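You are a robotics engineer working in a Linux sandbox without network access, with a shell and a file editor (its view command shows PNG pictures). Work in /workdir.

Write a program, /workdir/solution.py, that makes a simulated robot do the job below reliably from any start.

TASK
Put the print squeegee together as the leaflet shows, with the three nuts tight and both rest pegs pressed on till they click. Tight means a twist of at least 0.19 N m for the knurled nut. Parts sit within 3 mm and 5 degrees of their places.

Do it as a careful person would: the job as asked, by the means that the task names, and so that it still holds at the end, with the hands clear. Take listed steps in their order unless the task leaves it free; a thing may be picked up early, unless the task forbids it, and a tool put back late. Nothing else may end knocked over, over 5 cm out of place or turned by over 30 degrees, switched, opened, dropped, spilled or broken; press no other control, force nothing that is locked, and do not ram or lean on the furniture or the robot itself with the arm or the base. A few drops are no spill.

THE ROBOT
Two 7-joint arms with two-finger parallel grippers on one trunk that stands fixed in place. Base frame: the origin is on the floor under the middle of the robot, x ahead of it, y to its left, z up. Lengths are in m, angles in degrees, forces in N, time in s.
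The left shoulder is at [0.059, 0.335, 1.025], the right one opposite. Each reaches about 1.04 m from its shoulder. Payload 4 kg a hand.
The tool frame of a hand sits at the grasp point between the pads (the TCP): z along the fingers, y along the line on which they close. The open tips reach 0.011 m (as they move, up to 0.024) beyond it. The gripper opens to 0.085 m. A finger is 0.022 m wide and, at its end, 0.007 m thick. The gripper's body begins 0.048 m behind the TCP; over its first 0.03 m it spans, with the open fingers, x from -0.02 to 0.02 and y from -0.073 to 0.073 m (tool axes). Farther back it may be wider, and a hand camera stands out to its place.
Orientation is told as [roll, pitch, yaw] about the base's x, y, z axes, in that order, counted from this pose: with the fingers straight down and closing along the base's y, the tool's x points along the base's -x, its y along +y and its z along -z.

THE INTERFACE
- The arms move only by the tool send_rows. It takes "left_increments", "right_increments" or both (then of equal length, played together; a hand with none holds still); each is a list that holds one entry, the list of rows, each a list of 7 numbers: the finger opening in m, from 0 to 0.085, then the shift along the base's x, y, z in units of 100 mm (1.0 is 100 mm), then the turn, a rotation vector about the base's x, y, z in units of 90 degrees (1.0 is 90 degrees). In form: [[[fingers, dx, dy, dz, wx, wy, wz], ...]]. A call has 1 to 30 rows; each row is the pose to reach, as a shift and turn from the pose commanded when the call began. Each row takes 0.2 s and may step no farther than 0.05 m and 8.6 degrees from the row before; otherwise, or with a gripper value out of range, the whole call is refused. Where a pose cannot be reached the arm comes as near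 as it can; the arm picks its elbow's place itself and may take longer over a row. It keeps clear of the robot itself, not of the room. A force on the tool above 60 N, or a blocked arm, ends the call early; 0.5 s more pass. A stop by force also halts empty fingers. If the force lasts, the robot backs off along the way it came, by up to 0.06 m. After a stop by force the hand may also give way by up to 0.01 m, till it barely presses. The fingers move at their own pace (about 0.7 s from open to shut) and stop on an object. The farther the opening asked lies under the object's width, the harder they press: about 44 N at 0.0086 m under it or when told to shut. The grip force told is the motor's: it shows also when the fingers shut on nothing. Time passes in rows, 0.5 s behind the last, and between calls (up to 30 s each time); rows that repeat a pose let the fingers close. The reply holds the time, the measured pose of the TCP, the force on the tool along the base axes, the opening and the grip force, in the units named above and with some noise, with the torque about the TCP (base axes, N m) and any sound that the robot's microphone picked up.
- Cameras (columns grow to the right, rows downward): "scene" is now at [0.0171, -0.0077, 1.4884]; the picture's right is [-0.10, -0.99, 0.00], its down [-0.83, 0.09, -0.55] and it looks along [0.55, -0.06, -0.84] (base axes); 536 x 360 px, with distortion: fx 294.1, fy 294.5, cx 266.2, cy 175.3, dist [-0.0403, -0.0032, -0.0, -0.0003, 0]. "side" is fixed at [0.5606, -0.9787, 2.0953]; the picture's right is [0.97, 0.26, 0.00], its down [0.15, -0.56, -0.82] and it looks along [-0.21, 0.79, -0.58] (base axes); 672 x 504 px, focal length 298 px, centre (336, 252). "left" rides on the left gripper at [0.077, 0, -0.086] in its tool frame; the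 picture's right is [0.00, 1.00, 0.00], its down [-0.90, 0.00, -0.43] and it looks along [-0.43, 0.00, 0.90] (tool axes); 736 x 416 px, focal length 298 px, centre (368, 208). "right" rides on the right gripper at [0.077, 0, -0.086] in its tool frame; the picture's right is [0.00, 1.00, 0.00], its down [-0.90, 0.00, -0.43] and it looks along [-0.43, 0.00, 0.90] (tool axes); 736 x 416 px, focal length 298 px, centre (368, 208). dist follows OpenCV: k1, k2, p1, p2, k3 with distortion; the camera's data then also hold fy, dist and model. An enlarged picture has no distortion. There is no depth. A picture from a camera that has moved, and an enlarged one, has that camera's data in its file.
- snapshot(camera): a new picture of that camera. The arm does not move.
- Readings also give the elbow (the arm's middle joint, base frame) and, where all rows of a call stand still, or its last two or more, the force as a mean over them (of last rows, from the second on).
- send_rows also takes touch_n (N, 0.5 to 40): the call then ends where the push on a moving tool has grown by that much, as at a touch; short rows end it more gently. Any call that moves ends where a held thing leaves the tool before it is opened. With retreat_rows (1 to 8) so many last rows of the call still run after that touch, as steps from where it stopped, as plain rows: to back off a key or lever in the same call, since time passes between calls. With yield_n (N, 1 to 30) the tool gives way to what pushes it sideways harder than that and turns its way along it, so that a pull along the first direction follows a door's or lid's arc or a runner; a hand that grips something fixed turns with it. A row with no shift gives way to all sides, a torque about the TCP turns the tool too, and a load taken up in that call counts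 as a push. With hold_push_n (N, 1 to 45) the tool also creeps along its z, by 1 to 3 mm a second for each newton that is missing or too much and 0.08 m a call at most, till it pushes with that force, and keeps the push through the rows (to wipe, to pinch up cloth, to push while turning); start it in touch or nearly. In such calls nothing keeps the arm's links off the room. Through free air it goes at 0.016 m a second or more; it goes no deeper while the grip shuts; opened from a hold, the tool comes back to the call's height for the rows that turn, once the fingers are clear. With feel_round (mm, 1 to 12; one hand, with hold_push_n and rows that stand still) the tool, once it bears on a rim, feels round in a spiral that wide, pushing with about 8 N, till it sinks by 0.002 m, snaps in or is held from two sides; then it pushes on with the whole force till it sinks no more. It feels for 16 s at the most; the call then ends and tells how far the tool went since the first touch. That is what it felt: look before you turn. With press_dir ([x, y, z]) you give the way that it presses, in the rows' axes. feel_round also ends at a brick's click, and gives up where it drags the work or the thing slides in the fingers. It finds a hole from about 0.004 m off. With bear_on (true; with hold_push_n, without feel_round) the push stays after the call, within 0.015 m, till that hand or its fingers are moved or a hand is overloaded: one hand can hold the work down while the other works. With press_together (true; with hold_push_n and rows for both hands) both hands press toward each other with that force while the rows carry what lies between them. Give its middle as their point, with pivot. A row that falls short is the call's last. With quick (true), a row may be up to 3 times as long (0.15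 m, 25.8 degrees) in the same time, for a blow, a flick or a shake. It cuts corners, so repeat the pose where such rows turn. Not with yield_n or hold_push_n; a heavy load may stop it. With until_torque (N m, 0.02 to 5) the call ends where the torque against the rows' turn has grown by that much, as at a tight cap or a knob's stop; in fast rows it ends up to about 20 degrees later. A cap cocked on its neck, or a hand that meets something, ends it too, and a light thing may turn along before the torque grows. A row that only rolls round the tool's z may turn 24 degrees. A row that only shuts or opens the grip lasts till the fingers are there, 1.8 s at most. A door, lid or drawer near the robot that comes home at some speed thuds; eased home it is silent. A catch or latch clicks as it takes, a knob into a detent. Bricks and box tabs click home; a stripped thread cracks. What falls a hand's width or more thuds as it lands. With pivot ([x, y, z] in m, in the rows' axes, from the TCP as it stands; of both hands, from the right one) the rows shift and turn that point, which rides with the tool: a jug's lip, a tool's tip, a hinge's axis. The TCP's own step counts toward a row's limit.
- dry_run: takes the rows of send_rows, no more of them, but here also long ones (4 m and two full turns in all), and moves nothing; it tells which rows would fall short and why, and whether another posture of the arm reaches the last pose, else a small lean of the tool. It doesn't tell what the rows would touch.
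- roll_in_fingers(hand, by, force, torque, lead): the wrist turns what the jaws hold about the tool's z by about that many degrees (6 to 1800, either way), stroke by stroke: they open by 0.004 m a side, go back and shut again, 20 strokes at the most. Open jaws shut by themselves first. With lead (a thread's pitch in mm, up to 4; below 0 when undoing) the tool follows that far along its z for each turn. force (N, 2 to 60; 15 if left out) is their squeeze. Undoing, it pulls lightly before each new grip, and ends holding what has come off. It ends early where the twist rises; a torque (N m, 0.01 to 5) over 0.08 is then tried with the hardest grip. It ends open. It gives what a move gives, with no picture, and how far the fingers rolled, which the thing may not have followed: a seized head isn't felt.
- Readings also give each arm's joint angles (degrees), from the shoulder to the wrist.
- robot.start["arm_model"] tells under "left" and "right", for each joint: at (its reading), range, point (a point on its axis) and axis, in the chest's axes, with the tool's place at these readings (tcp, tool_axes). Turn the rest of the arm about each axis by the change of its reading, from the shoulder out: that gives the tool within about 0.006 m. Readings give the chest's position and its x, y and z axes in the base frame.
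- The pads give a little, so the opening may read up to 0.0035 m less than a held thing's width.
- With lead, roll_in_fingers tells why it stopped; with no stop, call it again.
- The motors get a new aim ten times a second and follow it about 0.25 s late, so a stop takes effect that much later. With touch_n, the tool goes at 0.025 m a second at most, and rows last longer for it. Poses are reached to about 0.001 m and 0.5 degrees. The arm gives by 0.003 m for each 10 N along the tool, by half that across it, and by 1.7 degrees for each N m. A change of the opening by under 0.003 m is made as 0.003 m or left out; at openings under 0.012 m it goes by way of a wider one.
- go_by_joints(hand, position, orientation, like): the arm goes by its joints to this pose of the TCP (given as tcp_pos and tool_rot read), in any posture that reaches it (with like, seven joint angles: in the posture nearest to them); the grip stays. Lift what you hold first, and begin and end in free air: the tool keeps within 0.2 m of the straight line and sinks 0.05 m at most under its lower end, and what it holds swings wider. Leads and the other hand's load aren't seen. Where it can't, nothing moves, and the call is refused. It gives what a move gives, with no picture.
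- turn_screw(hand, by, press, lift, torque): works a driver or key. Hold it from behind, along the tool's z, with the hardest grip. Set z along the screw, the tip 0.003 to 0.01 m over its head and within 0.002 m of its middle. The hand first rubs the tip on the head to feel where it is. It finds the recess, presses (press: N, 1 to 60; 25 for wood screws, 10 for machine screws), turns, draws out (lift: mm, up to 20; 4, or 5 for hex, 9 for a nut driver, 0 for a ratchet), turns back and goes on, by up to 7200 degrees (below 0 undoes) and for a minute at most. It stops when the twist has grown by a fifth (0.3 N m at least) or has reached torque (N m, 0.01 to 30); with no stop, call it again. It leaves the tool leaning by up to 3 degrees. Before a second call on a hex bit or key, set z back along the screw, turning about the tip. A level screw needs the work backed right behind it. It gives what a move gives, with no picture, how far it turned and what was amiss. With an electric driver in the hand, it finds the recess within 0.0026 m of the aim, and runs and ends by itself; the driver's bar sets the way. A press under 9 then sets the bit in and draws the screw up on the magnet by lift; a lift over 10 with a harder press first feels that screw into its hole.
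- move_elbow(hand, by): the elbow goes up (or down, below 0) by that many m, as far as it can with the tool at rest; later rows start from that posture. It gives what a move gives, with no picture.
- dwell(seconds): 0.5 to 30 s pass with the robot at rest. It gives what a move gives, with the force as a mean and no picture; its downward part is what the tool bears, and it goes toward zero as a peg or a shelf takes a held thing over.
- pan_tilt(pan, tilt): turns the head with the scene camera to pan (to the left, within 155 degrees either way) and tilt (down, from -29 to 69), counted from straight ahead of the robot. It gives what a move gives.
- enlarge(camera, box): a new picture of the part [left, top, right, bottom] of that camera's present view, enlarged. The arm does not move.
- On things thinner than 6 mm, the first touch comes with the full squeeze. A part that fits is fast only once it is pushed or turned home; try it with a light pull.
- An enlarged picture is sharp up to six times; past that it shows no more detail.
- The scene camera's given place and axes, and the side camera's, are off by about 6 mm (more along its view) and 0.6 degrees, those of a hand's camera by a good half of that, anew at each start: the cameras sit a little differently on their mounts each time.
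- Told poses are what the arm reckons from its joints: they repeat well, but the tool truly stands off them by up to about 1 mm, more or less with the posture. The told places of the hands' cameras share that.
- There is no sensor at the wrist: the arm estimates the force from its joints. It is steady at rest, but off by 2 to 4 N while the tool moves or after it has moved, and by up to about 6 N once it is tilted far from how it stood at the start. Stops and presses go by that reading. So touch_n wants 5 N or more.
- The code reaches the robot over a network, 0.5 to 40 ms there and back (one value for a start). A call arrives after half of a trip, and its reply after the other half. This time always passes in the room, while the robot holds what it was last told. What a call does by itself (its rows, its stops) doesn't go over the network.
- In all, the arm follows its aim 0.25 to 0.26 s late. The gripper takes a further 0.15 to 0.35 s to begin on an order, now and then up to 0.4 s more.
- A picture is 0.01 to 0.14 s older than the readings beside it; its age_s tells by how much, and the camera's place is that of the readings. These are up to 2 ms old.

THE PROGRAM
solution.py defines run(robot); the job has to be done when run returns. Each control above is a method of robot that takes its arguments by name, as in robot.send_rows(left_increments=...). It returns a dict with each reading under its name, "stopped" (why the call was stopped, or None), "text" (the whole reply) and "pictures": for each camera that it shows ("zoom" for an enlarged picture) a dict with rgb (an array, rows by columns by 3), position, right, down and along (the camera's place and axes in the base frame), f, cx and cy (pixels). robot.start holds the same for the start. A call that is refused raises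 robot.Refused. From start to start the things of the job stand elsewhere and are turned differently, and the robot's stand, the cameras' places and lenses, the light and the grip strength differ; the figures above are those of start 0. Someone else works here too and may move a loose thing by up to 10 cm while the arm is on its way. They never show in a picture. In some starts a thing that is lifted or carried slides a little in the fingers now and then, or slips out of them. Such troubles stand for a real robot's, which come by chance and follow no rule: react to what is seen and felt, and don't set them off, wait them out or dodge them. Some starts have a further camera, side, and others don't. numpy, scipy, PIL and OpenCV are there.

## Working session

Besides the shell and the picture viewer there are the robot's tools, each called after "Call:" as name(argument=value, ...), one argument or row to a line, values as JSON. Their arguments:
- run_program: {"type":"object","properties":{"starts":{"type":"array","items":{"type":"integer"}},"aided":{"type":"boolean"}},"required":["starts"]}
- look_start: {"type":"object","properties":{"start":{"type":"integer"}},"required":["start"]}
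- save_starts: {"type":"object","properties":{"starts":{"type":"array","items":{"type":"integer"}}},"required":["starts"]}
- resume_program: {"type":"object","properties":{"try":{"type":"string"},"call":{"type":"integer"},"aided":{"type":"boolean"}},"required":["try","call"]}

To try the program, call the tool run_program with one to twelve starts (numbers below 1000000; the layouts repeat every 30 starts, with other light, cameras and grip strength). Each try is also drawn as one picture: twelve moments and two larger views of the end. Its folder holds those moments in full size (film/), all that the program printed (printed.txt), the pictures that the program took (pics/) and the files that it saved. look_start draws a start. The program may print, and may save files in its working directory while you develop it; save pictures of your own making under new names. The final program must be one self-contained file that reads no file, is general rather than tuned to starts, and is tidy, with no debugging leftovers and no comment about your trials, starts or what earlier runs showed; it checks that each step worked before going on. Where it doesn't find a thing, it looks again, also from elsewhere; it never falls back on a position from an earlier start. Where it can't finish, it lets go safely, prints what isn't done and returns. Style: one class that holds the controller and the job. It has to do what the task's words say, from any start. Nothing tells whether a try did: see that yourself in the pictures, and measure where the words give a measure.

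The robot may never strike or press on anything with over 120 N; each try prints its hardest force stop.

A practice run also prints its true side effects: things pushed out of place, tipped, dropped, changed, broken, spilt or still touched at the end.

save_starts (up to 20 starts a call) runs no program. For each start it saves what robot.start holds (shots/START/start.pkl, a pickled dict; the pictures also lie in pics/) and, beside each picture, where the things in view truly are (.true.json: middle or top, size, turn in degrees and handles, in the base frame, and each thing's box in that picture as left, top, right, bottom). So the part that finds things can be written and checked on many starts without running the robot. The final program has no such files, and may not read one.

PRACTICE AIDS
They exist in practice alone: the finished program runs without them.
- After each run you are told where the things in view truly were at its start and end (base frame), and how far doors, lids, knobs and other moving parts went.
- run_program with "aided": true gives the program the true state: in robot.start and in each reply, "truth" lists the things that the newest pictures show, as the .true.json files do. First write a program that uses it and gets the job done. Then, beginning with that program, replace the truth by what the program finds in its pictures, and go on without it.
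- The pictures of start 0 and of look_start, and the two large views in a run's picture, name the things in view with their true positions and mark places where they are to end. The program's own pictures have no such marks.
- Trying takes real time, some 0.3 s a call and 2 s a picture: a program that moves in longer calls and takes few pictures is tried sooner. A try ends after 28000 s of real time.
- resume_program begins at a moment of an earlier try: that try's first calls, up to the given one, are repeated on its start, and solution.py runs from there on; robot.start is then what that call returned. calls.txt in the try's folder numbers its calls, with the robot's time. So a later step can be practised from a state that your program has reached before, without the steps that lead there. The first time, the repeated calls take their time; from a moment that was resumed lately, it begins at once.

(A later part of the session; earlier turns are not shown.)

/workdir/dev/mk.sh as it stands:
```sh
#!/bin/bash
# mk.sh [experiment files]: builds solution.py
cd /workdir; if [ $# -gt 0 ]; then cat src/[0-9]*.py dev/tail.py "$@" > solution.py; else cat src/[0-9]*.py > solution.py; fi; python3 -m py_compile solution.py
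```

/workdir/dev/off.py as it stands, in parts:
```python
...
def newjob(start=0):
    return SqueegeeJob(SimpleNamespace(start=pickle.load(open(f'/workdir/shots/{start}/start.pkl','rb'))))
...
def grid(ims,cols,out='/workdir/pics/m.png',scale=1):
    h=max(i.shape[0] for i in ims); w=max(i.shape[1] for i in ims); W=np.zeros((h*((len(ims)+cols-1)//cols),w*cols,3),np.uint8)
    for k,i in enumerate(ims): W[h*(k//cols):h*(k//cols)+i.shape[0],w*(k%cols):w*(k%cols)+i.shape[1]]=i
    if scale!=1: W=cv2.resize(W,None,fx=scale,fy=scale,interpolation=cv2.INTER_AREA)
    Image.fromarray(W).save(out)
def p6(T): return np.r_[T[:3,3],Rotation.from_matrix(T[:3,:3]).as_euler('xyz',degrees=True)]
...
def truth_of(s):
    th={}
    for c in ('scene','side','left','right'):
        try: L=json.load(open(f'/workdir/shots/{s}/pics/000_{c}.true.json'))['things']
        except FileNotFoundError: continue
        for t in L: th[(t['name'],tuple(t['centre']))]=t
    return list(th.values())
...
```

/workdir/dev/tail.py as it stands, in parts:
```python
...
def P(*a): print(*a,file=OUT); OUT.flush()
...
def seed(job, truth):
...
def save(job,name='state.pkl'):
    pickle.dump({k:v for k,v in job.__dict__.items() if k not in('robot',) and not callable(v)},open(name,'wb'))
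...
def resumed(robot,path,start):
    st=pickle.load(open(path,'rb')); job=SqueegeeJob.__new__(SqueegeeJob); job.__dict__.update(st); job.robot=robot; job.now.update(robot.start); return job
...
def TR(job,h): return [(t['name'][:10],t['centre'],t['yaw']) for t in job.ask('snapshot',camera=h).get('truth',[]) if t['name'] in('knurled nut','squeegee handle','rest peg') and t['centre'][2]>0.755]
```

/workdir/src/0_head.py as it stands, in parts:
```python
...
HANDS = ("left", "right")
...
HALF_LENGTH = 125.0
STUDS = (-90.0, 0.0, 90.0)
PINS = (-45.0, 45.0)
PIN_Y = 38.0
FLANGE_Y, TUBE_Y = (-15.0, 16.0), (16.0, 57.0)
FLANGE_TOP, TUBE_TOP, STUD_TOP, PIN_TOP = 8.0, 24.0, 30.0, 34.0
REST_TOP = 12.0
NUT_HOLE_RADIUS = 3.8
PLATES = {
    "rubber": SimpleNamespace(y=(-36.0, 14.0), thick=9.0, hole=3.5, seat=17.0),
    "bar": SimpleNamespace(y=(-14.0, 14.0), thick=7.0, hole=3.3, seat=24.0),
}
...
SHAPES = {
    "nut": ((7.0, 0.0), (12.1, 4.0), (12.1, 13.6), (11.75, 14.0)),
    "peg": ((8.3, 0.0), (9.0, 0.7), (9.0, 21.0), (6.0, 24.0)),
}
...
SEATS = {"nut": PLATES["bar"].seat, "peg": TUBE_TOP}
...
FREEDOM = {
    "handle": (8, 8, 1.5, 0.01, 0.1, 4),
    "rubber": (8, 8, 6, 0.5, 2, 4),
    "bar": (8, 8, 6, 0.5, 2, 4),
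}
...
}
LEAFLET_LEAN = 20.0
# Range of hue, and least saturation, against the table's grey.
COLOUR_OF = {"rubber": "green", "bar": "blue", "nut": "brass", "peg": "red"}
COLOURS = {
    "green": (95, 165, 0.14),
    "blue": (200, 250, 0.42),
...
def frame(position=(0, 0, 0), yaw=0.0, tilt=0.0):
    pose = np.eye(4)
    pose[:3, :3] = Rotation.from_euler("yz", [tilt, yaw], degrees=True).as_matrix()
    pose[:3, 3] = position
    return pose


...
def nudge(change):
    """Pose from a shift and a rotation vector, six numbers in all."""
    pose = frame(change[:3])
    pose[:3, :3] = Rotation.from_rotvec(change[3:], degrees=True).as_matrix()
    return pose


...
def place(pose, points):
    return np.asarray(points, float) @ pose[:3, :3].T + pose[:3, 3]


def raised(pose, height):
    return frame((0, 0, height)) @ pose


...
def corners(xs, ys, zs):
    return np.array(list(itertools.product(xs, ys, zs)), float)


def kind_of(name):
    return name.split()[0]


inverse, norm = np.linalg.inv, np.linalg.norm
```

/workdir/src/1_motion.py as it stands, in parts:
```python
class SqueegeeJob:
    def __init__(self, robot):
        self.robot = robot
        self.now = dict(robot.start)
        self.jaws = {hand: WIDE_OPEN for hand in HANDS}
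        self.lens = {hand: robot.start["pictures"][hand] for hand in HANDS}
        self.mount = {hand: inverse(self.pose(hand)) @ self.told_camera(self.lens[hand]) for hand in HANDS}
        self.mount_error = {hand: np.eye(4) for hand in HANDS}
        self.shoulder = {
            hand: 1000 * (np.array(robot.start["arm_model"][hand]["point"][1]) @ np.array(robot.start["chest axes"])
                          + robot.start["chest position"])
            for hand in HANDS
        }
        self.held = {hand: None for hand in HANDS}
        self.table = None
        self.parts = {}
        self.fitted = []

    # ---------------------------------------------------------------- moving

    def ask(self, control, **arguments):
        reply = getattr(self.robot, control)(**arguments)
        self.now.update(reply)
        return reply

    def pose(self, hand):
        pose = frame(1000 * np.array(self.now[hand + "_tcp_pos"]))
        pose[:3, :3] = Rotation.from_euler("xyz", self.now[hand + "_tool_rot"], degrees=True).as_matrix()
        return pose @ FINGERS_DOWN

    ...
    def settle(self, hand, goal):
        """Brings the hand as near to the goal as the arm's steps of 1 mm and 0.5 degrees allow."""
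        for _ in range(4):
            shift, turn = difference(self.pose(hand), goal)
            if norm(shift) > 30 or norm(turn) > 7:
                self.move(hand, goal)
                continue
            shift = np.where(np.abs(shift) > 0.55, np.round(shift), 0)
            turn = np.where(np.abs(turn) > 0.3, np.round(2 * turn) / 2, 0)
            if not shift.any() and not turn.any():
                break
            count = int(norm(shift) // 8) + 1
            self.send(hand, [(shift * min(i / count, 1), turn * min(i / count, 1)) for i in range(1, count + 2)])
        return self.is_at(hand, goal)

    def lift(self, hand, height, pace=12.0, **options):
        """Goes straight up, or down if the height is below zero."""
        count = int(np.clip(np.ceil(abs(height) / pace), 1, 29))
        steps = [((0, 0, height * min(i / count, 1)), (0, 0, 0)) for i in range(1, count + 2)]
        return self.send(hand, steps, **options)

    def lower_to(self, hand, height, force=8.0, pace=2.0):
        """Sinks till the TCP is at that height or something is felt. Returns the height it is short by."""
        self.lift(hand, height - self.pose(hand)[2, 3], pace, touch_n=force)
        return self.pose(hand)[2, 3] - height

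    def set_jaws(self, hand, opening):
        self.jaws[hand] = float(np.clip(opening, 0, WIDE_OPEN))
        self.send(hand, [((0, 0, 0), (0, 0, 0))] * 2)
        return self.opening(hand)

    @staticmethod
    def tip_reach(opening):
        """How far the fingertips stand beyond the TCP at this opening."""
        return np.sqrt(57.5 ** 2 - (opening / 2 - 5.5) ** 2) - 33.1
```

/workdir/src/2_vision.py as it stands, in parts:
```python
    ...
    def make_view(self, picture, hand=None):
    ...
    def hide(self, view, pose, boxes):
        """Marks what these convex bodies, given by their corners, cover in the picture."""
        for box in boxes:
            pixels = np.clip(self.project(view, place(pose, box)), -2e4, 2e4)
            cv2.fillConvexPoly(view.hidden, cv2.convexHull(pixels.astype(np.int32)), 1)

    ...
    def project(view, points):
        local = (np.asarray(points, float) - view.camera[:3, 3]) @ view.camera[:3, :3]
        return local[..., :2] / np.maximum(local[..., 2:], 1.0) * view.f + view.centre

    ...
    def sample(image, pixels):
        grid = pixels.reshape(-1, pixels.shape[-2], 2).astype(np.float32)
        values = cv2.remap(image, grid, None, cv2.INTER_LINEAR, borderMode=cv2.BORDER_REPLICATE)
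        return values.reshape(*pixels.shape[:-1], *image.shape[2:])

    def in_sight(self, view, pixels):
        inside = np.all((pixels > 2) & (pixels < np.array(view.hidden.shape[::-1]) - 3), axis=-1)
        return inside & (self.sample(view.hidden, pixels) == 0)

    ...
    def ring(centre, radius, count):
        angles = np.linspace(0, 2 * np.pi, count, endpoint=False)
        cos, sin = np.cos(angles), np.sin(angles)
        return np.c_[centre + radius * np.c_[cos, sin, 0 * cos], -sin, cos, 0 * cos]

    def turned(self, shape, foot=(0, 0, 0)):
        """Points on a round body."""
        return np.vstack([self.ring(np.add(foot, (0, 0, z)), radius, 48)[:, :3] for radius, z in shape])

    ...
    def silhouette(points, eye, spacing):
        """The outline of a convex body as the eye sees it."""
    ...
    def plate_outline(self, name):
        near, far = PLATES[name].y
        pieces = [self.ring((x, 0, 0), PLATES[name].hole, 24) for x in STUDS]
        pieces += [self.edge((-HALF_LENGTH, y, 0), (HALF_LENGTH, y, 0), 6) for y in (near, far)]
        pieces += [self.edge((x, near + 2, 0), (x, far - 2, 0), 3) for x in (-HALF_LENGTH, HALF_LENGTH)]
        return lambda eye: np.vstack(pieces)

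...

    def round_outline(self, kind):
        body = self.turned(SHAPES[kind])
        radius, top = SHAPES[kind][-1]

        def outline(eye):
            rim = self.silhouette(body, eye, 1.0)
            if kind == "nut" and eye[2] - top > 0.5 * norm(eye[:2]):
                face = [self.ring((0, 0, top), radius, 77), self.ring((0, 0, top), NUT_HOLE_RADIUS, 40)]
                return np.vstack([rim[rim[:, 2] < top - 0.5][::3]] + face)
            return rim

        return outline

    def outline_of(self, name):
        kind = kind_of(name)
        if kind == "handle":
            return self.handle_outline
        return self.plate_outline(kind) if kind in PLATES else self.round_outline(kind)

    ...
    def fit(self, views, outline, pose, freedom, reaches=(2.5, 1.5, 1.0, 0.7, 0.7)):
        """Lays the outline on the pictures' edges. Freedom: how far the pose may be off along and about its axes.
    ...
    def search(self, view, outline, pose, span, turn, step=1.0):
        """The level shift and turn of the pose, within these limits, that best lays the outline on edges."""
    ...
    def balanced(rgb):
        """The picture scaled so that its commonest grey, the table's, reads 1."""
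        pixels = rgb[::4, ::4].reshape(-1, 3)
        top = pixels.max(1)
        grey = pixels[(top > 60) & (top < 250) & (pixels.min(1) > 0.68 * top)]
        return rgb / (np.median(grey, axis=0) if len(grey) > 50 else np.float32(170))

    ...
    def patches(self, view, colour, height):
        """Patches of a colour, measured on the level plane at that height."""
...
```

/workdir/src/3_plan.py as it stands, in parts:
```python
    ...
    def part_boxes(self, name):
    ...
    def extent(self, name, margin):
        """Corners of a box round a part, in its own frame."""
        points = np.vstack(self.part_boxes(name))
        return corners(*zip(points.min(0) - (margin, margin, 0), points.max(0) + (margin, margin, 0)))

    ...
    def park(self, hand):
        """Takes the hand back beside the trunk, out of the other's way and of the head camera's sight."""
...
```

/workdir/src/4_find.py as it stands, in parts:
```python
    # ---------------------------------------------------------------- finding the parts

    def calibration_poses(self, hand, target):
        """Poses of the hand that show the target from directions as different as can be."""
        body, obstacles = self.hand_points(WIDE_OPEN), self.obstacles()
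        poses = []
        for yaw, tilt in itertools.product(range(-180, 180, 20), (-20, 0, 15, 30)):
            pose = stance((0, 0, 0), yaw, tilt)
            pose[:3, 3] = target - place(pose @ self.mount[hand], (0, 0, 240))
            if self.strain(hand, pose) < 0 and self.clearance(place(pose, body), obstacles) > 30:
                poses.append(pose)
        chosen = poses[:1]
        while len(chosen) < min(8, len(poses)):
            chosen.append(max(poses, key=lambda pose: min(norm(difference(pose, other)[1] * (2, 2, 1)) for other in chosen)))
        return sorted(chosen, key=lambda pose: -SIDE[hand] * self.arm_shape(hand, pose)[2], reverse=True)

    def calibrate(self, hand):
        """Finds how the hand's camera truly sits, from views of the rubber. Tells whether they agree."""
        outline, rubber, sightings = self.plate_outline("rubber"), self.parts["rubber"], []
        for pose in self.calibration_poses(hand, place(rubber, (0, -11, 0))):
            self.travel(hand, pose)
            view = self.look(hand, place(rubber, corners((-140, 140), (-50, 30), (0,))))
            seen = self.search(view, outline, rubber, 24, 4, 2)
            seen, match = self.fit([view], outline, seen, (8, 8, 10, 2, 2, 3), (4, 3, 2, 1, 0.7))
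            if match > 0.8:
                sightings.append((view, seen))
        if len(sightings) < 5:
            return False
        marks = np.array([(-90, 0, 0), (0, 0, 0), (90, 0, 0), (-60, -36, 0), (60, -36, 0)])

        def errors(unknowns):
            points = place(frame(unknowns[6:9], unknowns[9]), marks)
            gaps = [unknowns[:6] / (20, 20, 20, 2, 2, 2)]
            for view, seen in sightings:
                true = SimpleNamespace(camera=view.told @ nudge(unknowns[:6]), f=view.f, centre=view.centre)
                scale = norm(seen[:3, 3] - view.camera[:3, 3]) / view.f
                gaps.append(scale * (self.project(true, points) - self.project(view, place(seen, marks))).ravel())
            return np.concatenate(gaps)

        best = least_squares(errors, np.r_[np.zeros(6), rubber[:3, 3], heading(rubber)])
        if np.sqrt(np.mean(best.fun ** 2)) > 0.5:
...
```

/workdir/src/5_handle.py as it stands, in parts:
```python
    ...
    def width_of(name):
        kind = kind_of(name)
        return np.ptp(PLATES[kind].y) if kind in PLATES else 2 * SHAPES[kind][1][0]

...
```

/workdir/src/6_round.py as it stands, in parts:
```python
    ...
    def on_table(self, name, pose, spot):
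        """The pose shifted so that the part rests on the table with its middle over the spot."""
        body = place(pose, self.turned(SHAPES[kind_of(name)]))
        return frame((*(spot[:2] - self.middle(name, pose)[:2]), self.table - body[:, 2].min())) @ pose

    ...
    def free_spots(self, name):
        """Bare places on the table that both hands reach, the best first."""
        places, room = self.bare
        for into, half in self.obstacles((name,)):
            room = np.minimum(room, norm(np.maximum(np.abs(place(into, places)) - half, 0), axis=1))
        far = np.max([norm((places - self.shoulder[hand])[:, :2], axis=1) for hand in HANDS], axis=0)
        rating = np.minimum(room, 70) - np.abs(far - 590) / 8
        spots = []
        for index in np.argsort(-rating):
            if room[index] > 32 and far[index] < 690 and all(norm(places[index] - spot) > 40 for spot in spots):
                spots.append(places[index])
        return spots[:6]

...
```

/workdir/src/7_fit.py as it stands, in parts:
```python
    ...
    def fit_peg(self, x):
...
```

```bash
cd /workdir && python3 - <<'EOF'
p='src/1_motion.py'; s=open(p).read()
s=s.replace('''        self.lift(hand, height - self.pose(hand)[2, 3], pace, touch_n=force)
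        return self.pose(hand)[2, 3] - height
''','''        for _ in range(4):
            before = self.pose(hand)[2, 3]
            stopped = self.lift(hand, height - before, pace, touch_n=force)["stopped"]
            if stopped: self.note("   touch", self.pose(hand)[2, 3] - height, before - self.pose(hand)[2, 3], self.now[hand + "_ft_force"], [k for k in self.now if "sound" in k])
            if not stopped or before - self.pose(hand)[2, 3] < 0.8 or self.pose(hand)[2, 3] < height + 0.5:
                break
        return self.pose(hand)[2, 3] - height
''')
open(p,'w').write(s)
p='src/2_vision.py'; s=open(p).read()
a=s.index("    def round_outline"); b=s.index("    def outline_of")
s=s[:a]+'''    def round_outline(self, kind):
        body = self.turned(SHAPES[kind])
        foot, top = SHAPES[kind][0], SHAPES[kind][-1]

        def outline(eye):
            rim, aside = self.silhouette(body, eye, 1.0), norm(eye[:2])
            if kind == "nut" and eye[2] - top[1] > aside / 2:
                face = [self.ring((0, 0, top[1]), top[0], 77), self.ring((0, 0, top[1]), BORE_RADIUS, 40)]
                return np.vstack([rim[rim[:, 2] < top[1] - 0.5][::3]] + face)
            if -eye[2] > aside:
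                return np.vstack([rim, self.ring((0, 0, 0), foot[0], 30), self.ring((0, 0, 0), BORE_RADIUS, 30)])
            return rim

        return outline

'''+s[b:]
open(p,'w').write(s)
p='src/0_head.py'; s=open(p).read()
s=s.replace("NUT_HOLE_RADIUS","BORE_RADIUS")
open(p,'w').write(s)
EOF
grep -n "roll_in" runs/017_start0/calls.txt | tail -1; sed -n 124,130p runs/017_start0/calls.txt
cat > dev/e8.py <<'EOF'
def run(robot):
    job=resumed(robot,'/workdir/runs/017_start0/s1.pkl',0)
    try:
        job.fit_peg(-45.); save(job,'s2.pkl')
        P(TR(job,'left'))
    except Exception: P(traceback.format_exc())
EOF
dev/mk.sh dev/e8.py; python3 -c "
import pickle; print(pickle.load(open('runs/017_start0/s1.pkl','rb'))['now']['t'])"
```

```text
120:120 356.6 s roll_in_fingers
124 363.2 s send_rows
125 367.8 s send_rows
126 369.3 s send_rows
127 372.3 s send_rows
128 373.3 s dwell
129 373.3 s enlarge
130 378.2 s send_rows
363.2
```

Call:
resume_program(
  try="017_start0",
  call=124,
  aided=true,
)

```text
start 0: the program ran to its end; ended at 420 s after 33 calls; force stops 0; side effects: none; picture: runs/018_start0/film.png
truly, at the start (base frame, m): squeegee handle middle [0.66, -0.077, 0.757], turned -44.0 degrees; squeegee rubber middle [0.524, -0.142, 0.756], turned -43.0 degrees; clamp bar middle [0.668, 0.048, 0.755], turned -38.0 degrees; knurled nut middle [0.646, -0.25, 0.747], turned 61.0 degrees; knurled nut middle [0.643, -0.168, 0.747], turned 134.0 degrees; knurled nut middle [0.815, -0.095, 0.747], turned 164.0 degrees; rest peg middle [0.442, 0.127, 0.749], turned 90.0 degrees; rest peg middle [0.544, 0.028, 0.749], turned -83.0 degrees; batten rest middle [0.524, -0.142, 0.746], turned -43.0 degrees; batten rest middle [0.668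, 0.048, 0.746], turned -38.0 degrees
truly, at the end (base frame, m): squeegee handle middle [0.66, -0.08, 0.757], turned -45.0 degrees; squeegee rubber middle [0.637, -0.103, 0.752], turned -45.0 degrees; clamp bar middle [0.645, -0.095, 0.76], turned -45.0 degrees; knurled nut middle [0.709, -0.159, 0.771], turned -25.0 degrees; knurled nut middle [0.643, -0.168, 0.747], turned 134.0 degrees; knurled nut middle [0.815, -0.095, 0.747], turned 164.0 degrees; rest peg middle [0.415, 0.136, 0.752], turned -115.0 degrees; rest peg middle [0.544, 0.028, 0.749], turned -83.0 degrees; batten rest middle [0.668, 0.048, 0.746], turned -38.0 degrees; batten rest middle [0.524, -0.142, 0.746], turned -44.0 degrees
```

```bash
cd /workdir && cat runs/018_*/out.txt | cut -c1-420
```

```text
 373.3 v00_inspect_peg0.jpg match 1.00 change [ 0.04 -1.14 -0.95 -0.1   0.31  0.04] at [443.14 114.05 748.96 172.45  89.69 -97.45]
 373.3    fits [[1.0, 0.82, 1.0, 1.0, 0.82, 0.82, 0.55, 0.42], [1.98, 1.95, 1.98, 1.98, 1.95, 1.95, 1.69, 1.7]]
 373.3 shift peg 0 left 90.31 0.31 [415.03 135.06 740.04]
 392.8 v01_hold_peg0.jpg match 0.98 change [ 0.54  1.18  0.35  0.01 -1.66 -0.  ] at [ 415.54  133.91  760.46    0.1    -1.47 -120.05]
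 397.2 set down 1.1
 412.1 v02_inspect_peg0.jpg match 1.00 change [ -1.6   -0.4   -0.13  -0.42   0.35 119.95] at [415.69 136.25 739.6   -0.     0.     0.  ]
 412.1    fits [[0.23, 0.22, 0.27, 0.22, 0.25, 0.21, 1.0, 0.67], [1.67, 1.67, 1.67, 1.67, 1.66, 1.66, 1.97, 1.94]]
 415.9    touch 18.51 1.9 [-0.2, 0.3, 2.3] []
 417.4    touch 15.31 3.2 [2.4, -2.3, 1.2] []
 418.8    touch 12.71 2.6 [3.4, 0.5, 1.5] []
 420.1    touch 8.71 4.0 [2.6, 0.8, 3.7] []
Traceback (most recent call last):
  File "solution.py", line 1204, in run
    job.fit_peg(-45.); save(job,'s2.pkl')
    ~~~~~~~~~~~^^^^^^
  File "solution.py", line 1144, in fit_peg
    name = self.take_upright(hand, "peg")
  File "solution.py", line 1037, in take_upright
    self.pick(hand, name, tool, ROUND_SPARE)
    ~~~~~~~~~^^^^^^^^^^^^^^^^^^^^^^^^^^^^^^^
  File "solution.py", line 773, in pick
    self.require(self.lower_to(hand, tool[2, 3], pace=3) < 2, f"the fingers met something over the {name}")
    ~~~~~~~~~~~~^^^^^^^^^^^^^^^^^^^^^^^^^^^^^^^^^^^^^^^^^^^^^^^^^^^^^^^^^^^^^^^^^^^^^^^^^^^^^^^^^^^^^^^^^^^
  File "solution.py", line 723, in require
    raise RuntimeError(trouble)
RuntimeError: the fingers met something over the peg 0
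```

```bash
cd /workdir && python3 - <<'EOF'
p='src/1_motion.py'; s=open(p).read()
a=s.index("    def lower_to"); b=s.index("    def set_jaws")
s=s[:a]+'''    def lower_to(self, hand, height, force=8.0, pace=2.0):
        """Sinks till the TCP is at that height or something stops it. Returns the height it is short by.

        The joints' friction can pass for a touch, so a stop counts only once a firmer try gets no farther.
        """
        for extra in (0, 3, 6, 9, 12):
            before = self.pose(hand)[2, 3]
            stopped = self.lift(hand, height - before, pace, touch_n=force + extra)["stopped"]
            now = self.pose(hand)[2, 3]
            if stopped: self.note("   touch", now - height, before - now, self.now[hand + "_ft_force"], [(k, self.now[k]) for k in self.now if "sound" in k or "hear" in k])
            if not stopped or now < height + 0.5 or (extra and before - now < 0.8):
                break
        return now - height

'''+s[b:]
open(p,'w').write(s)
p='src/6_round.py'; s=open(p).read()
s=s.replace('''        far = np.max([norm((places - self.shoulder[hand])[:, :2], axis=1) for hand in HANDS], axis=0)
        rating = np.minimum(room, 70) - np.abs(far - 590) / 8
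''','''        reach = np.array([norm((places - self.shoulder[hand])[:, :2], axis=1) for hand in HANDS])
        rating = np.minimum(room, 70) - np.abs(reach - 540).max(0) / 6
''').replace("far[index] < 690","reach[:, index].max() < 690")
open(p,'w').write(s)
EOF
dev/mk.sh dev/e8.py
```

```text
(no output)
```

Call:
resume_program(
  try="017_start0",
  call=124,
  aided=true,
)

```text
start 0: the program ran to its end; ended at 449 s after 50 calls; force stops 0; side effects: none; picture: runs/019_start0/film.png
truly, at the start (base frame, m): squeegee handle middle [0.66, -0.077, 0.757], turned -44.0 degrees; squeegee rubber middle [0.524, -0.142, 0.756], turned -43.0 degrees; clamp bar middle [0.668, 0.048, 0.755], turned -38.0 degrees; knurled nut middle [0.646, -0.25, 0.747], turned 61.0 degrees; knurled nut middle [0.643, -0.168, 0.747], turned 134.0 degrees; knurled nut middle [0.815, -0.095, 0.747], turned 164.0 degrees; rest peg middle [0.442, 0.127, 0.749], turned 90.0 degrees; rest peg middle [0.544, 0.028, 0.749], turned -83.0 degrees; batten rest middle [0.524, -0.142, 0.746], turned -43.0 degrees; batten rest middle [0.668, 0.048, 0.746], turned -38.0 degrees
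truly, at the end (base frame, m): squeegee handle middle [0.661, -0.08, 0.757], turned -45.0 degrees; squeegee rubber middle [0.638, -0.102, 0.752], turned -46.0 degrees; clamp bar middle [0.645, -0.094, 0.76], turned -45.0 degrees; knurled nut middle [0.709, -0.158, 0.771], turned -26.0 degrees; knurled nut middle [0.643, -0.168, 0.747], turned 134.0 degrees; rest peg middle [0.642, -0.035, 0.776], turned -164.0 degrees; rest peg middle [0.544, 0.028, 0.749], turned -83.0 degrees; batten rest middle [0.668, 0.048, 0.746], turned -38.0 degrees; batten rest middle [0.524, -0.142, 0.746], turned -44.0 degrees; leaflet middle [0.87, 0.132, 0.873], turned -31.0 degrees; motor plug middle [0.812, -0.3, 0.746], turned 45.0 degrees; motor plug middle [0.768, -0.344, 0.746], turned 45.0 degrees; motor plug middle [0.816, -0.348, 0.746], turned 45.0 degrees; motor plug middle [0.724, -0.388, 0.746], turned 45.0 degrees; motor plug middle [0.772, -0.391, 0.746], turned 45.0 degrees
```

```bash
cd /workdir && cat runs/019_*/out.txt | grep -v fits | cut -c1-420
```

```text
 373.6 v00_inspect_peg0.jpg match 1.00 change [ 0.02 -1.12 -0.92 -0.19  0.29 -0.04] at [ 443.12  114.08  748.98 -172.59   89.7   -82.41]
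 373.6 shift peg 0 left 90.29 0.29 [460.03   0.05 740.04]
 389.9 v01_hold_peg0.jpg match 0.98 change [ 0.6   0.82  0.09 -0.09 -1.1   0.  ] at [ 459.99   -1.74  759.64   -0.04   -1.19 -120.06]
 396.2 set down 1.38
 412.2 v02_inspect_peg0.jpg match 1.00 change [ -2.1    0.52  -0.46  -0.66   0.07 119.93] at [461.97   1.71 739.58  -0.     0.    -0.  ]
 424.9 v03_inspect_handle.jpg match 0.89 change [ 1.81 -3.04  0.14  0.   -0.01 -1.47] at [645.22 -95.14 739.79   0.     0.01 -45.58]
 426.2 v04_inspect_handle.jpg match 1.00 change [-0.05  0.03  0.    0.    0.    0.  ] at [645.2  -95.08 739.79   0.     0.01 -45.58]
 428.4 v05_hold_peg0.jpg match 0.99 change [ 0.28  0.27  0.04 -0.02  0.1  -0.  ] at [ 640.82  -36.07  783.92   -0.02    0.1  -135.  ]
 429.4 aim [-0.37 -0.12  0.38 -0.21 -0.07 -0.  ] hold [ 0.42  0.46 31.78] [661.58  79.78  -6.11] [25.3, 59.1, -3.3, 53.8, 2.8, 67.2, 16.9]
 433.0    touch 11.33 9.3 [0.3, -0.5, 2.6] []
 435.3    touch 10.83 0.5 [0.3, -0.6, 2.4] []
 435.3 on pin 6 4.83 t 435.3 stopped=stopped in row 9 (right hand): the force on the tool changed by as much as was asked; the commanded pose now lies on the row's line, as far along as the tool got pos [640.5 -36.4 800.4] F [0.3, -0.6, 2.4] T [0.05, -0.05, -0.02] w 17.6 | right joints allow a turn about the tool's z of: [220.0, -180.0] / stopped in row 9 (right hand): the force on the tool changed by as much as was 
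 437.7    touch 10.33 0.5 [0.2, -0.7, 2.7] []
 440.6 on pin 12 3.43 t 440.6 stopped=None pos [640.6 -36.2 799. ] F [-5.0, -3.6, 16.5] T [-0.02, 0.12, -0.01] w 17.6 | right joints allow a turn about the tool's z of: [220.0, -180.0]
 443.4 on pin 20 -0.57 t 443.4 stopped=None pos [641.2 -35.7 795. ] F [-6.9, -4.7, 23.5] T [-0.08, 0.3, -0.06] w 17.6 | right joints allow a turn about the tool's z of: [220.0, -180.0] / heard: snap
 445.3 on pin 30 -0.67 t 445.3 stopped=None pos [641.2 -35.7 794.9] F [-7.2, -5.5, 29.9] T [-0.02, 0.46, -0.05] w 17.6 | right joints allow a turn about the tool's z of: [220.0, -180.0]
[('squeegee h', [0.661, -0.08, 0.757], -45.0), ('knurled nu', [0.709, -0.158, 0.771], -26.0), ('rest peg', [0.642, -0.035, 0.776], -164.0)]
```

```bash
cd /workdir && cat > dev/e9.py <<'EOF'
def run(robot):
    job=SqueegeeJob(robot)
    for h in HANDS: job.park(h)
    job.ask('pan_tilt',pan=-3,tilt=50); job.ask('dwell',seconds=0.5); L={}
    for k,box in (('wide',[0,0,536,360]),('mid',[100,66,436,292])):
        r=job.ask('enlarge',camera='scene',box=box); L[k]=r['pictures']['zoom']; L[k+'_truth']=r.get('truth')
    L['truth']=job.ask('snapshot',camera='scene').get('truth')
    pickle.dump(L,open('log.pkl','wb'))
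EOF
dev/mk.sh dev/e9.py; python3 - <<'EOF'
exec(open('/workdir/dev/off.py').read())
ims=[]
for s in (5,4):
    L=pickle.load(open(f'runs/005_start{s}/log.pkl','rb')); ims+=[L['wide']['rgb'],L['zoom']['rgb']]; print({k:v for k,v in L['zoom'].items() if k!='rgb'})
grid(ims,2)
for s in range(20):
    t=[t for t in truth_of(s) if t['name']=='leaflet']; 
    if t: print(s,t[0]['centre'][:2],t[0]['yaw'],end='; ')
EOF
```

```text
{'position': array([ 0.02, -0.  ,  1.5 ]), 'right': array([-0.05, -1.  ,  0.  ]), 'down': array([-0.76,  0.04, -0.64]), 'along': array([ 0.64, -0.03, -0.77]), 'f': 523.7, 'cx': 264.1, 'cy': 169.2, 'age_s': 0.03}
{'position': array([ 0.02, -0.  ,  1.5 ]), 'right': array([-0.05, -1.  ,  0.  ]), 'down': array([-0.77,  0.04, -0.64]), 'along': array([ 0.64, -0.03, -0.77]), 'f': 488.5, 'cx': 264.2, 'cy': 169.2, 'age_s': 0.044}
1 [0.8, 0.16] -48.0; 2 [0.807, 0.114] -44.0; 3 [0.761, 0.209] -38.0; 5 [0.74, 0.216] -42.0; 6 [0.853, 0.096] -42.0; 8 [0.823, 0.038] -41.0; 9 [0.83, 0.25] -47.0; 10 [0.757, 0.158] -49.0; 12 [0.82, 0.262] -42.0; 13 [0.786, 0.119] -52.0; 14 [0.814, 0.189] -54.0; 15 [0.899, 0.201] -46.0; 16 [0.855, 0.149] -33.0; 18 [0.824, 0.07] -48.0; 19 [0.817, 0.119] -39.0; 
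```

View /workdir/pics/m.png

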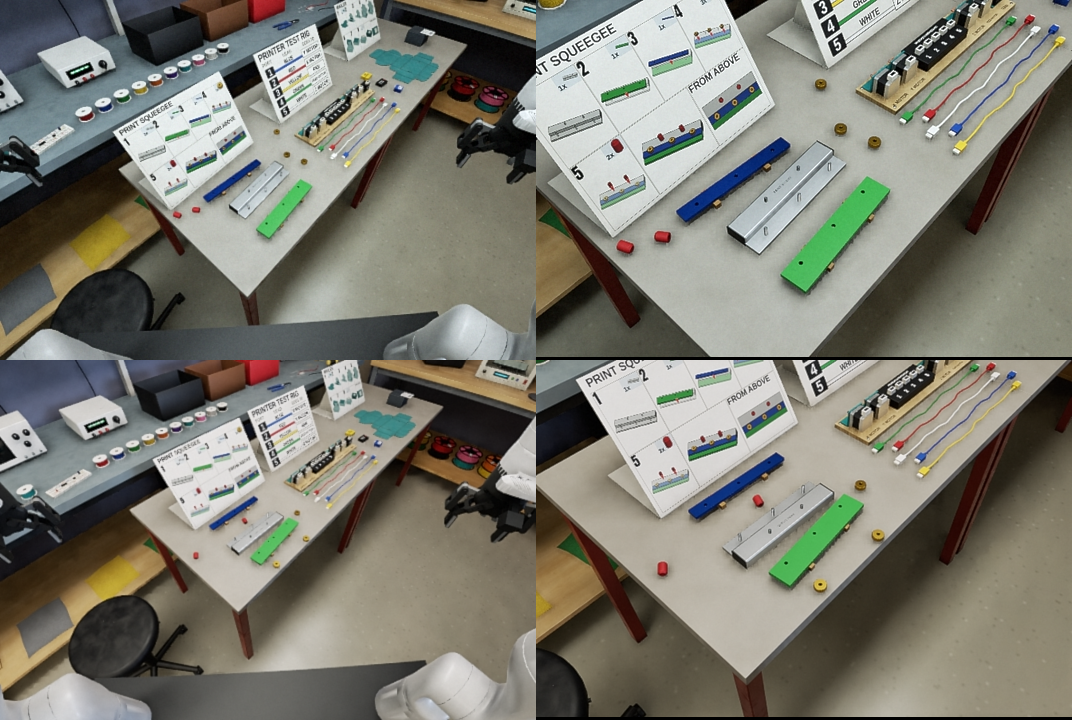

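```bash
cd /workdir && python3 - <<'EOF'
p='src/4_find.py'; s=open(p).read()
a=s.index("    def calibration_poses")
s='''    # ---------------------------------------------------------------- finding the parts

    def plan_view(self, view, height, cell):
        """The picture as seen from straight above on a level plane, rows along x; and which cells it shows."""
        xs, ys = (np.arange(low, high, cell) for low, high in WORK_AREA)
        pixels = self.project(view, corners(xs, ys, [height])).reshape(len(xs), len(ys), 2)
        return self.sample(view.rgb, pixels), self.in_sight(view, pixels)

    def covered(self, view, names, margin):
        """A copy of the view in which these parts are marked as hiding what is behind them."""
        view = SimpleNamespace(**{**vars(view), "hidden": view.hidden.copy()})
        for name in names:
            self.hide(view, self.parts[name], [self.extent(name, margin)] if name != "leaflet" else self.part_boxes(name))
        return view

    def plate_patches(self, view, name, height):
        """Patches that may be this plate, the likeliest first."""
        width = self.width_of(name) + 5
        rated = [(abs(np.log(patch.length / 255)) * 3 + abs(np.log(patch.width / width))
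                  + abs(np.log(patch.area / (250 * width))), patch)
                 for patch in self.patches(view, COLOUR_OF[name], height)
                 if patch.area > 2000 and all(low < v < high for v, (low, high) in zip(patch.middle, WORK_AREA))]
        return [patch for rating, patch in sorted(rated, key=lambda pair: pair[0]) if rating < 1.6]

    def find_table(self, view):
        """The table's height, from how large the rubber looks."""
        level = view.camera[2, 3] - 750
        for patch in self.plate_patches(view, "rubber", level):
            top = view.camera[2, 3] - 750 * 254 / patch.length
            self.table = top - REST_TOP - PLATES["rubber"].thick
            return True
        return False

    def find_plate(self, view, name):
        outline, top = self.plate_outline(name), self.table + REST_TOP + PLATES[name].thick
        for patch in self.plate_patches(view, name, top):
            guesses = [frame(patch.middle, patch.yaw + turn) @ frame((0, -np.mean(PLATES[name].y), 0)) for turn in (0, 180)]
            near = self.closer(view, place(guesses[0], self.extent(name, 25)))
            found, match = max((self.fit([near], outline, self.search(near, outline, guess, 8, 2), (8, 8, 10, 0.1, 0.1, 3))
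                                for guess in guesses), key=lambda fit: fit[1])
            self.note("inspect", name, match, near, found, found)
            if match > 0.4:
                self.parts[name] = found
                self.parts.setdefault("rest of " + name, raised(found, self.table - found[2, 3]))
                return

    def find_leaflet(self, view):
        """Looks for the white sheet that leans back behind the parts."""
        white = cv2.GaussianBlur(self.balanced(view.rgb).min(2), (0, 0), 1)
        border = np.array([(x, 0, 0, 0, 1) for x in range(-200, 201, 16)]
                          + [(x, 0, z, -np.sign(x), 0) for x in (-210, 210) for z in range(12, 190, 12)], float)
        inward = np.c_[border[:, 3], 0 * border[:, 3], border[:, 4]]
        probes = np.vstack([border[:, :3] + 4 * inward, border[:, :3] - 5 * inward])
        shifts = corners(*(np.arange(low, high, 6) for low, high in WORK_AREA), [self.table])
        best = (0.35, None)
        for yaw in np.arange(-80, 20, 2.5):
            pose = frame(yaw=yaw) @ nudge((0, 0, 0, -LEAFLET_LEAN, 0, 0))
            pixels = self.project(view, place(pose, probes) + shifts[:, None])
            inside, outside = np.split(self.sample(white, pixels), 2, axis=1)
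            seen = np.logical_and(*np.split(self.in_sight(view, pixels), 2, axis=1))
            scores = (np.tanh(8 * (inside - np.maximum(outside, 0.9))) * seen).mean(1)
            if scores.max() > best[0]:
                best = (scores.max(), frame(shifts[scores.argmax()]) @ pose)
        self.note("leaflet", best[0])
        if best[1] is not None:
            self.parts["leaflet"] = best[1]

    def tube_guesses(self, view):
        """Poses at which a grey rectangle as large as the top of the handle's tube shows, the likeliest first."""
        cell = 2.0
        image, seen = self.plan_view(view, self.table + TUBE_TOP, cell)
        image = self.balanced(image)
        coloured = (np.ptp(image, axis=2) > 0.25) | ~seen
        layers = np.dstack([image, coloured]).astype(np.float32)
        middle = np.array(seen.shape[::-1]) / 2
        length, width = round(HALF_LENGTH / cell), round(np.ptp(TUBE_Y) / 2 / cell)
        found = []
        for yaw in np.arange(0, 180, 2.5):
            turn = cv2.getRotationMatrix2D(middle, -yaw, 1)
            turned = cv2.warpAffine(layers, turn, seen.shape[::-1], borderValue=(1, 1, 1, 1))
            across, along = (norm(cv2.Sobel(turned[..., :3].copy(), -1, *order), axis=2) for order in ((1, 0), (0, 1)))
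            sides = cv2.blur(np.tanh(np.maximum(across - along, 0)), (2, 2 * length))
            ends = cv2.blur(np.tanh(np.maximum(along - across, 0) / 2), (2 * width, 3))
            score = sum(np.roll(sides, sign * width, 1) + 1.5 * np.roll(ends, sign * length, 0) for sign in (-1, 1))
            score -= 8 * cv2.blur(turned[..., 3], (2 * width - 4, 2 * length))
            row, column = np.unravel_index(score.argmax(), score.shape)
            y, x = cv2.invertAffineTransform(turn) @ (column, row, 1) * cell
            found.append((score.max(), np.array([WORK_AREA[0][0] + x, WORK_AREA[1][0] + y, self.table]), yaw))
        guesses = []
        for score, middle, yaw in sorted(found, key=lambda guess: -guess[0]):
            if all(norm(middle - other[:3, 3]) > 40 for other in guesses):
                guesses.append(frame(middle, yaw))
        return guesses[:3]

    def find_handle(self, view):
        for tube in self.tube_guesses(self.covered(view, {"leaflet"} & set(self.parts), 0)):
            near = self.closer(view, place(tube, corners((-150, 150), (-70, 70), (0, PIN_TOP))))
            guesses = [tube @ frame(yaw=turn) @ frame((0, aside - np.mean(TUBE_Y), 0)) for turn in (0, 180) for aside in (-15, 0, 15)]
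            fits = [self.fit([near], self.handle_outline, self.search(near, self.handle_outline, guess, 10, 2.5), FREEDOM["handle"])
                    for guess in guesses]
            found, match = max(fits, key=lambda fit: fit[1])
            self.note("inspect", "handle", match, near, found, found); self.note("  ", np.round([f[1] for f in fits], 2).tolist())
            if match > 0.55:
                self.parts["handle"] = found
                return

    def map_table(self, view):
        """Maps how much bare table there is round each place, counting the parts' own places as bare."""
        image, seen = self.plan_view(view, self.table, MAP_CELL)
        image = self.balanced(image)
        change = cv2.morphologyEx(image, cv2.MORPH_GRADIENT, np.ones((3, 3))).max(2)
        plain = seen & (change < 0.09) & (np.ptp(image, axis=2) < 0.2) & (image.mean(2) > 0.6)
        labels = cv2.connectedComponents(cv2.erode(plain.astype(np.uint8), np.ones((3, 3))), connectivity=4)[1]
        loose = [name for name in self.parts if name != "leaflet"]
        under, beside = (seen & ~self.plan_view(self.covered(view, loose, margin), self.table, MAP_CELL)[1]
                         for margin in (18, 40))
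        top = labels == np.bincount(labels[beside & (labels > 0)], minlength=2).argmax()
        hull = cv2.convexHull(cv2.findNonZero(top.astype(np.uint8)))
        self.table_top = cv2.fillConvexPoly(np.zeros(top.shape, np.uint8), hull, 1)
        self.bare = MAP_CELL * cv2.distanceTransform(self.table_top & (plain | under), cv2.DIST_L2, 5)

    @staticmethod
    def on_map(chart, points):
        cells = np.round((np.asarray(points)[..., :2] - np.array(WORK_AREA)[:, 0]) / MAP_CELL).astype(int)
        cells = np.clip(cells, 0, np.array(chart.shape) - 1)
        return chart[cells[..., 0], cells[..., 1]]

    def round_guesses(self, view, kind):
        """Places on the table where a nut or peg may lie, each with how unlikely that is."""
        view = self.covered(view, {"leaflet"} & set(self.parts), 0)
        tint = np.ptp(self.balanced(view.rgb), axis=2)
        handle, guesses = self.parts["handle"], []
        posts = [place(handle, (x, 0 if kind == "nut" else PIN_Y, SEATS[kind] + 10))
                 for x in (STUDS if kind == "nut" else PINS) if (kind, x) in self.fitted]
        for patch in self.patches(view, COLOUR_OF[kind], self.table + 9):
            outside = cv2.pointPolygonTest
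            if any(cv2.pointPolygonTest(cv2.convexHull(patch.contour), tuple(self.project(view, post)), True) > -2 for post in posts):
                continue
            near = norm(patch.middle - handle[:3, 3])
            if 200 < patch.area < 1500 and patch.length < 60 and near < 480:
                halo = self.project(view, self.ring(patch.middle, patch.length / 2 + 7, 40)[:, :3])
                crowded = np.mean(self.sample(tint, halo[None]) > 0.2)
                solid = patch.area / (patch.length * patch.width)
                doubt = (abs(np.log(patch.area / ROUND_AREA[kind])) + max(patch.length / patch.width - 1.4, 0)
                         + 3 * max(0.72 - solid, 0) + 2 * crowded + max(near - 300, 0) / 200
                         + sum(norm(patch.middle - decoy) < 20 for decoy in self.decoys))
                self.note("   guess", kind, patch.middle[:2].round(), round(patch.area), round(patch.length), round(patch.width), solid, float(crowded), float(doubt))
                guesses.append((doubt, patch.middle))
        return sorted(guesses, key=lambda guess: guess[0])

'''+s[a:]
s=s.replace("            outside = cv2.pointPolygonTest\n","")
open(p,'w').write(s)
p='src/0_head.py'; s=open(p).read()
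s=s.replace("LEAFLET_LEAN = 20.0\n","LEAFLET_LEAN = 20.0\nWORK_AREA = ((180, 1050), (-480, 450))\nMAP_CELL = 4.0\nROUND_AREA = {\"nut\": 650, \"peg\": 560}  # as the head's camera sees them, in square mm\n")
open(p,'w').write(s)
p='src/1_motion.py'; s=open(p).read()
s=s.replace("        self.fitted = []\n","        self.fitted = []\n        self.decoys = []\n")
open(p,'w').write(s)
EOF
cat > dev/t5.py <<'EOF'
exec(open('/workdir/dev/off.py').read())
import time
def note(self,*a):
    if a[0]=='inspect': print('  ',a[1],'match %.2f'%a[2],p6(a[4])[[0,1,2,5]],'true',p6(T.parts[a[1]])[[0,1,2,5]])
    else: print(*[round(x,2) if isinstance(x,(float,np.floating)) else x for x in a])
SqueegeeJob.note=note; SqueegeeJob.closer=lambda self,v,p: v
ims=[]
for s in (2,4,5,6,8,17):
    L=pickle.load(open(f'runs/005_start{s}/log.pkl','rb')); j=newjob(s); T=newjob(s); seed(T,L['truth']); t=time.time()
    v=j.make_view(L['zoom']); print('START',s,j.find_table(v),round(j.table,1))
    for n in PLATES: j.find_plate(v,n)
    j.find_leaflet(v); print('  leaflet',[p6(k.parts['leaflet'])[[0,1,5]] for k in (j,T) if 'leaflet' in k.parts]); j.find_handle(v)
    SqueegeeJob.note=lambda *a:0
    for k in SHAPES:
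        tr=[T.middle(n,T.parts[n]) for n in T.parts if kind_of(n)==k]
        g=j.round_guesses(v,k); print('  ',k,[(round(float(d),2),int(min(norm(m-q) for q in tr))) for d,m in g])
        for i,(d,m) in enumerate(g[:len(tr)]): j.parts[f'{k} {i}']=j.on_table(k,frame(),m)
    SqueegeeJob.note=note
    j.map_table(v); im=j.plan_view(v,j.table,4.)[0]; im[...,1]+=np.minimum(j.bare,60); im[j.table_top==0]*=0.5
    ims.append(np.clip(im,0,255).astype(np.uint8)[::-1,::-1]); print('   %.1fs'%(time.time()-t))
grid(ims,3,scale=1.5)
EOF
python3 dev/t5.py
```

```text
START 2 True 734.0
   rubber match 0.99 [ 518.54 -148.22  748.56  -54.86] true [ 512.9  -148.53  760.5   -54.  ]
   bar match 0.83 [709.4  -12.06 746.49 137.33] true [700.  -11.  758.5 -42. ]
leaflet 0.74
  leaflet [array([744.,  48., -45.])]
   handle match 0.96 [567.78 -50.28 731.4  -38.59] true [563.07 -50.55 740.   -38.  ]
   [0.34, 0.34, 0.37, 0.52, 0.96, 0.96]
   nut [(0.26, 4), (0.33, 4), (0.33, 4), (4.07, 516)]
   peg [(0.53, 8), (0.63, 9), (1.87, 574)]
   11.7s
START 4 True 750.3
   rubber match 0.97 [629.77 -63.43 760.4  -39.8 ] true [620.07 -60.57 760.5  -40.  ]
   bar match 0.92 [780.39  89.11 757.37 132.49] true [770.   93.  758.5 -48. ]
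leaflet 0.79
  leaflet [array([840. , 102. , -42.5])]
   handle match 0.84 [689.15  16.42 742.66 133.29] true [682.11  20.59 740.   134.  ]
   [0.84, 0.83, 0.84, 0.47, 0.48, 0.49]
   nut [(0.28, 12), (0.28, 12), (0.29, 12)]
   peg [(0.84, 13), (0.92, 10), (1.25, 366)]
   11.2s
START 5 True 745.6
   rubber match 1.00 [514.78 -85.99 761.39 -40.46] true [512.22 -87.7  760.5  -41.  ]
   bar match 0.99 [633.09  80.61 759.35 -48.13] true [632.   79.  758.5 -48. ]
leaflet 0.77
  leaflet [array([678., 150., -40.])]
   handle match 0.98 [576.28 -31.57 743.42 -41.17] true [575.95 -32.61 740.   -42.  ]
   [0.41, 0.4, 0.41, 0.69, 0.97, 0.98]
   nut [(0.22, 8), (0.25, 9), (0.34, 9)]
   peg [(0.3, 6), (0.41, 6)]
   11.4s
START 6 True 752.4
   rubber match 1.00 [ 531.37 -194.71  768.07  -54.26] true [ 531.9  -195.53  760.5   -54.  ]
   bar match 0.89 [690.85 -21.29 770.68 143.27] true [692.  -22.  758.5 -36. ]
leaflet 0.74
  leaflet [array([786. ,  30. , -42.5])]
   handle match 0.93 [612.63 -97.12 752.1  -46.18] true [615.89 -98.59 740.   -46.  ]
   [0.41, 0.41, 0.44, 0.93, 0.93, 0.93]
   nut [(0.04, 15), (0.07, 15), (0.15, 14), (3.48, 196)]
   peg [(0.26, 12), (0.56, 12)]
   11.7s
START 8 True 751.8
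   rubber match 0.99 [ 548.77 -274.56  761.47  -50.43] true [ 552.55 -279.08  760.5   -51.  ]
   bar match 0.81 [665.9  -51.63 759.96 133.52] true [670.  -57.  758.5 -47. ]
leaflet 0.61
  leaflet [array([750., -24., -40.])]
   handle match 0.95 [ 632.56 -193.65  747.42  -41.68] true [ 641.95 -200.61  740.    -42.  ]
   [0.35, 0.35, 0.4, 0.61, 0.95, 0.95]
   nut [(0.17, 21), (0.22, 22), (0.42, 24), (1.53, 497)]
   peg [(0.32, 16), (0.35, 16), (1.29, 512), (1.55, 163)]
   11.3s
START 17 True 740.7
   rubber match 0.99 [ 565.36 -131.03  756.13  -48.83] true [ 570.17 -130.64  760.5   -48.  ]
   bar match 0.95 [705.01  58.76 751.13 149.68] true [707.   59.  758.5 -30. ]
leaflet 0.74
  leaflet [array([822. ,  48. , -47.5])]
   handle match 0.94 [607.15 -33.41 739.69 -42.7 ] true [614.95 -32.61 740.   -42.  ]
   [0.4, 0.4, 0.43, 0.55, 0.94, 0.94]
   nut [(0.14, 12), (0.17, 12), (0.18, 13), (3.95, 501)]
   peg [(0.52, 6), (0.69, 5)]
   10.8s
```

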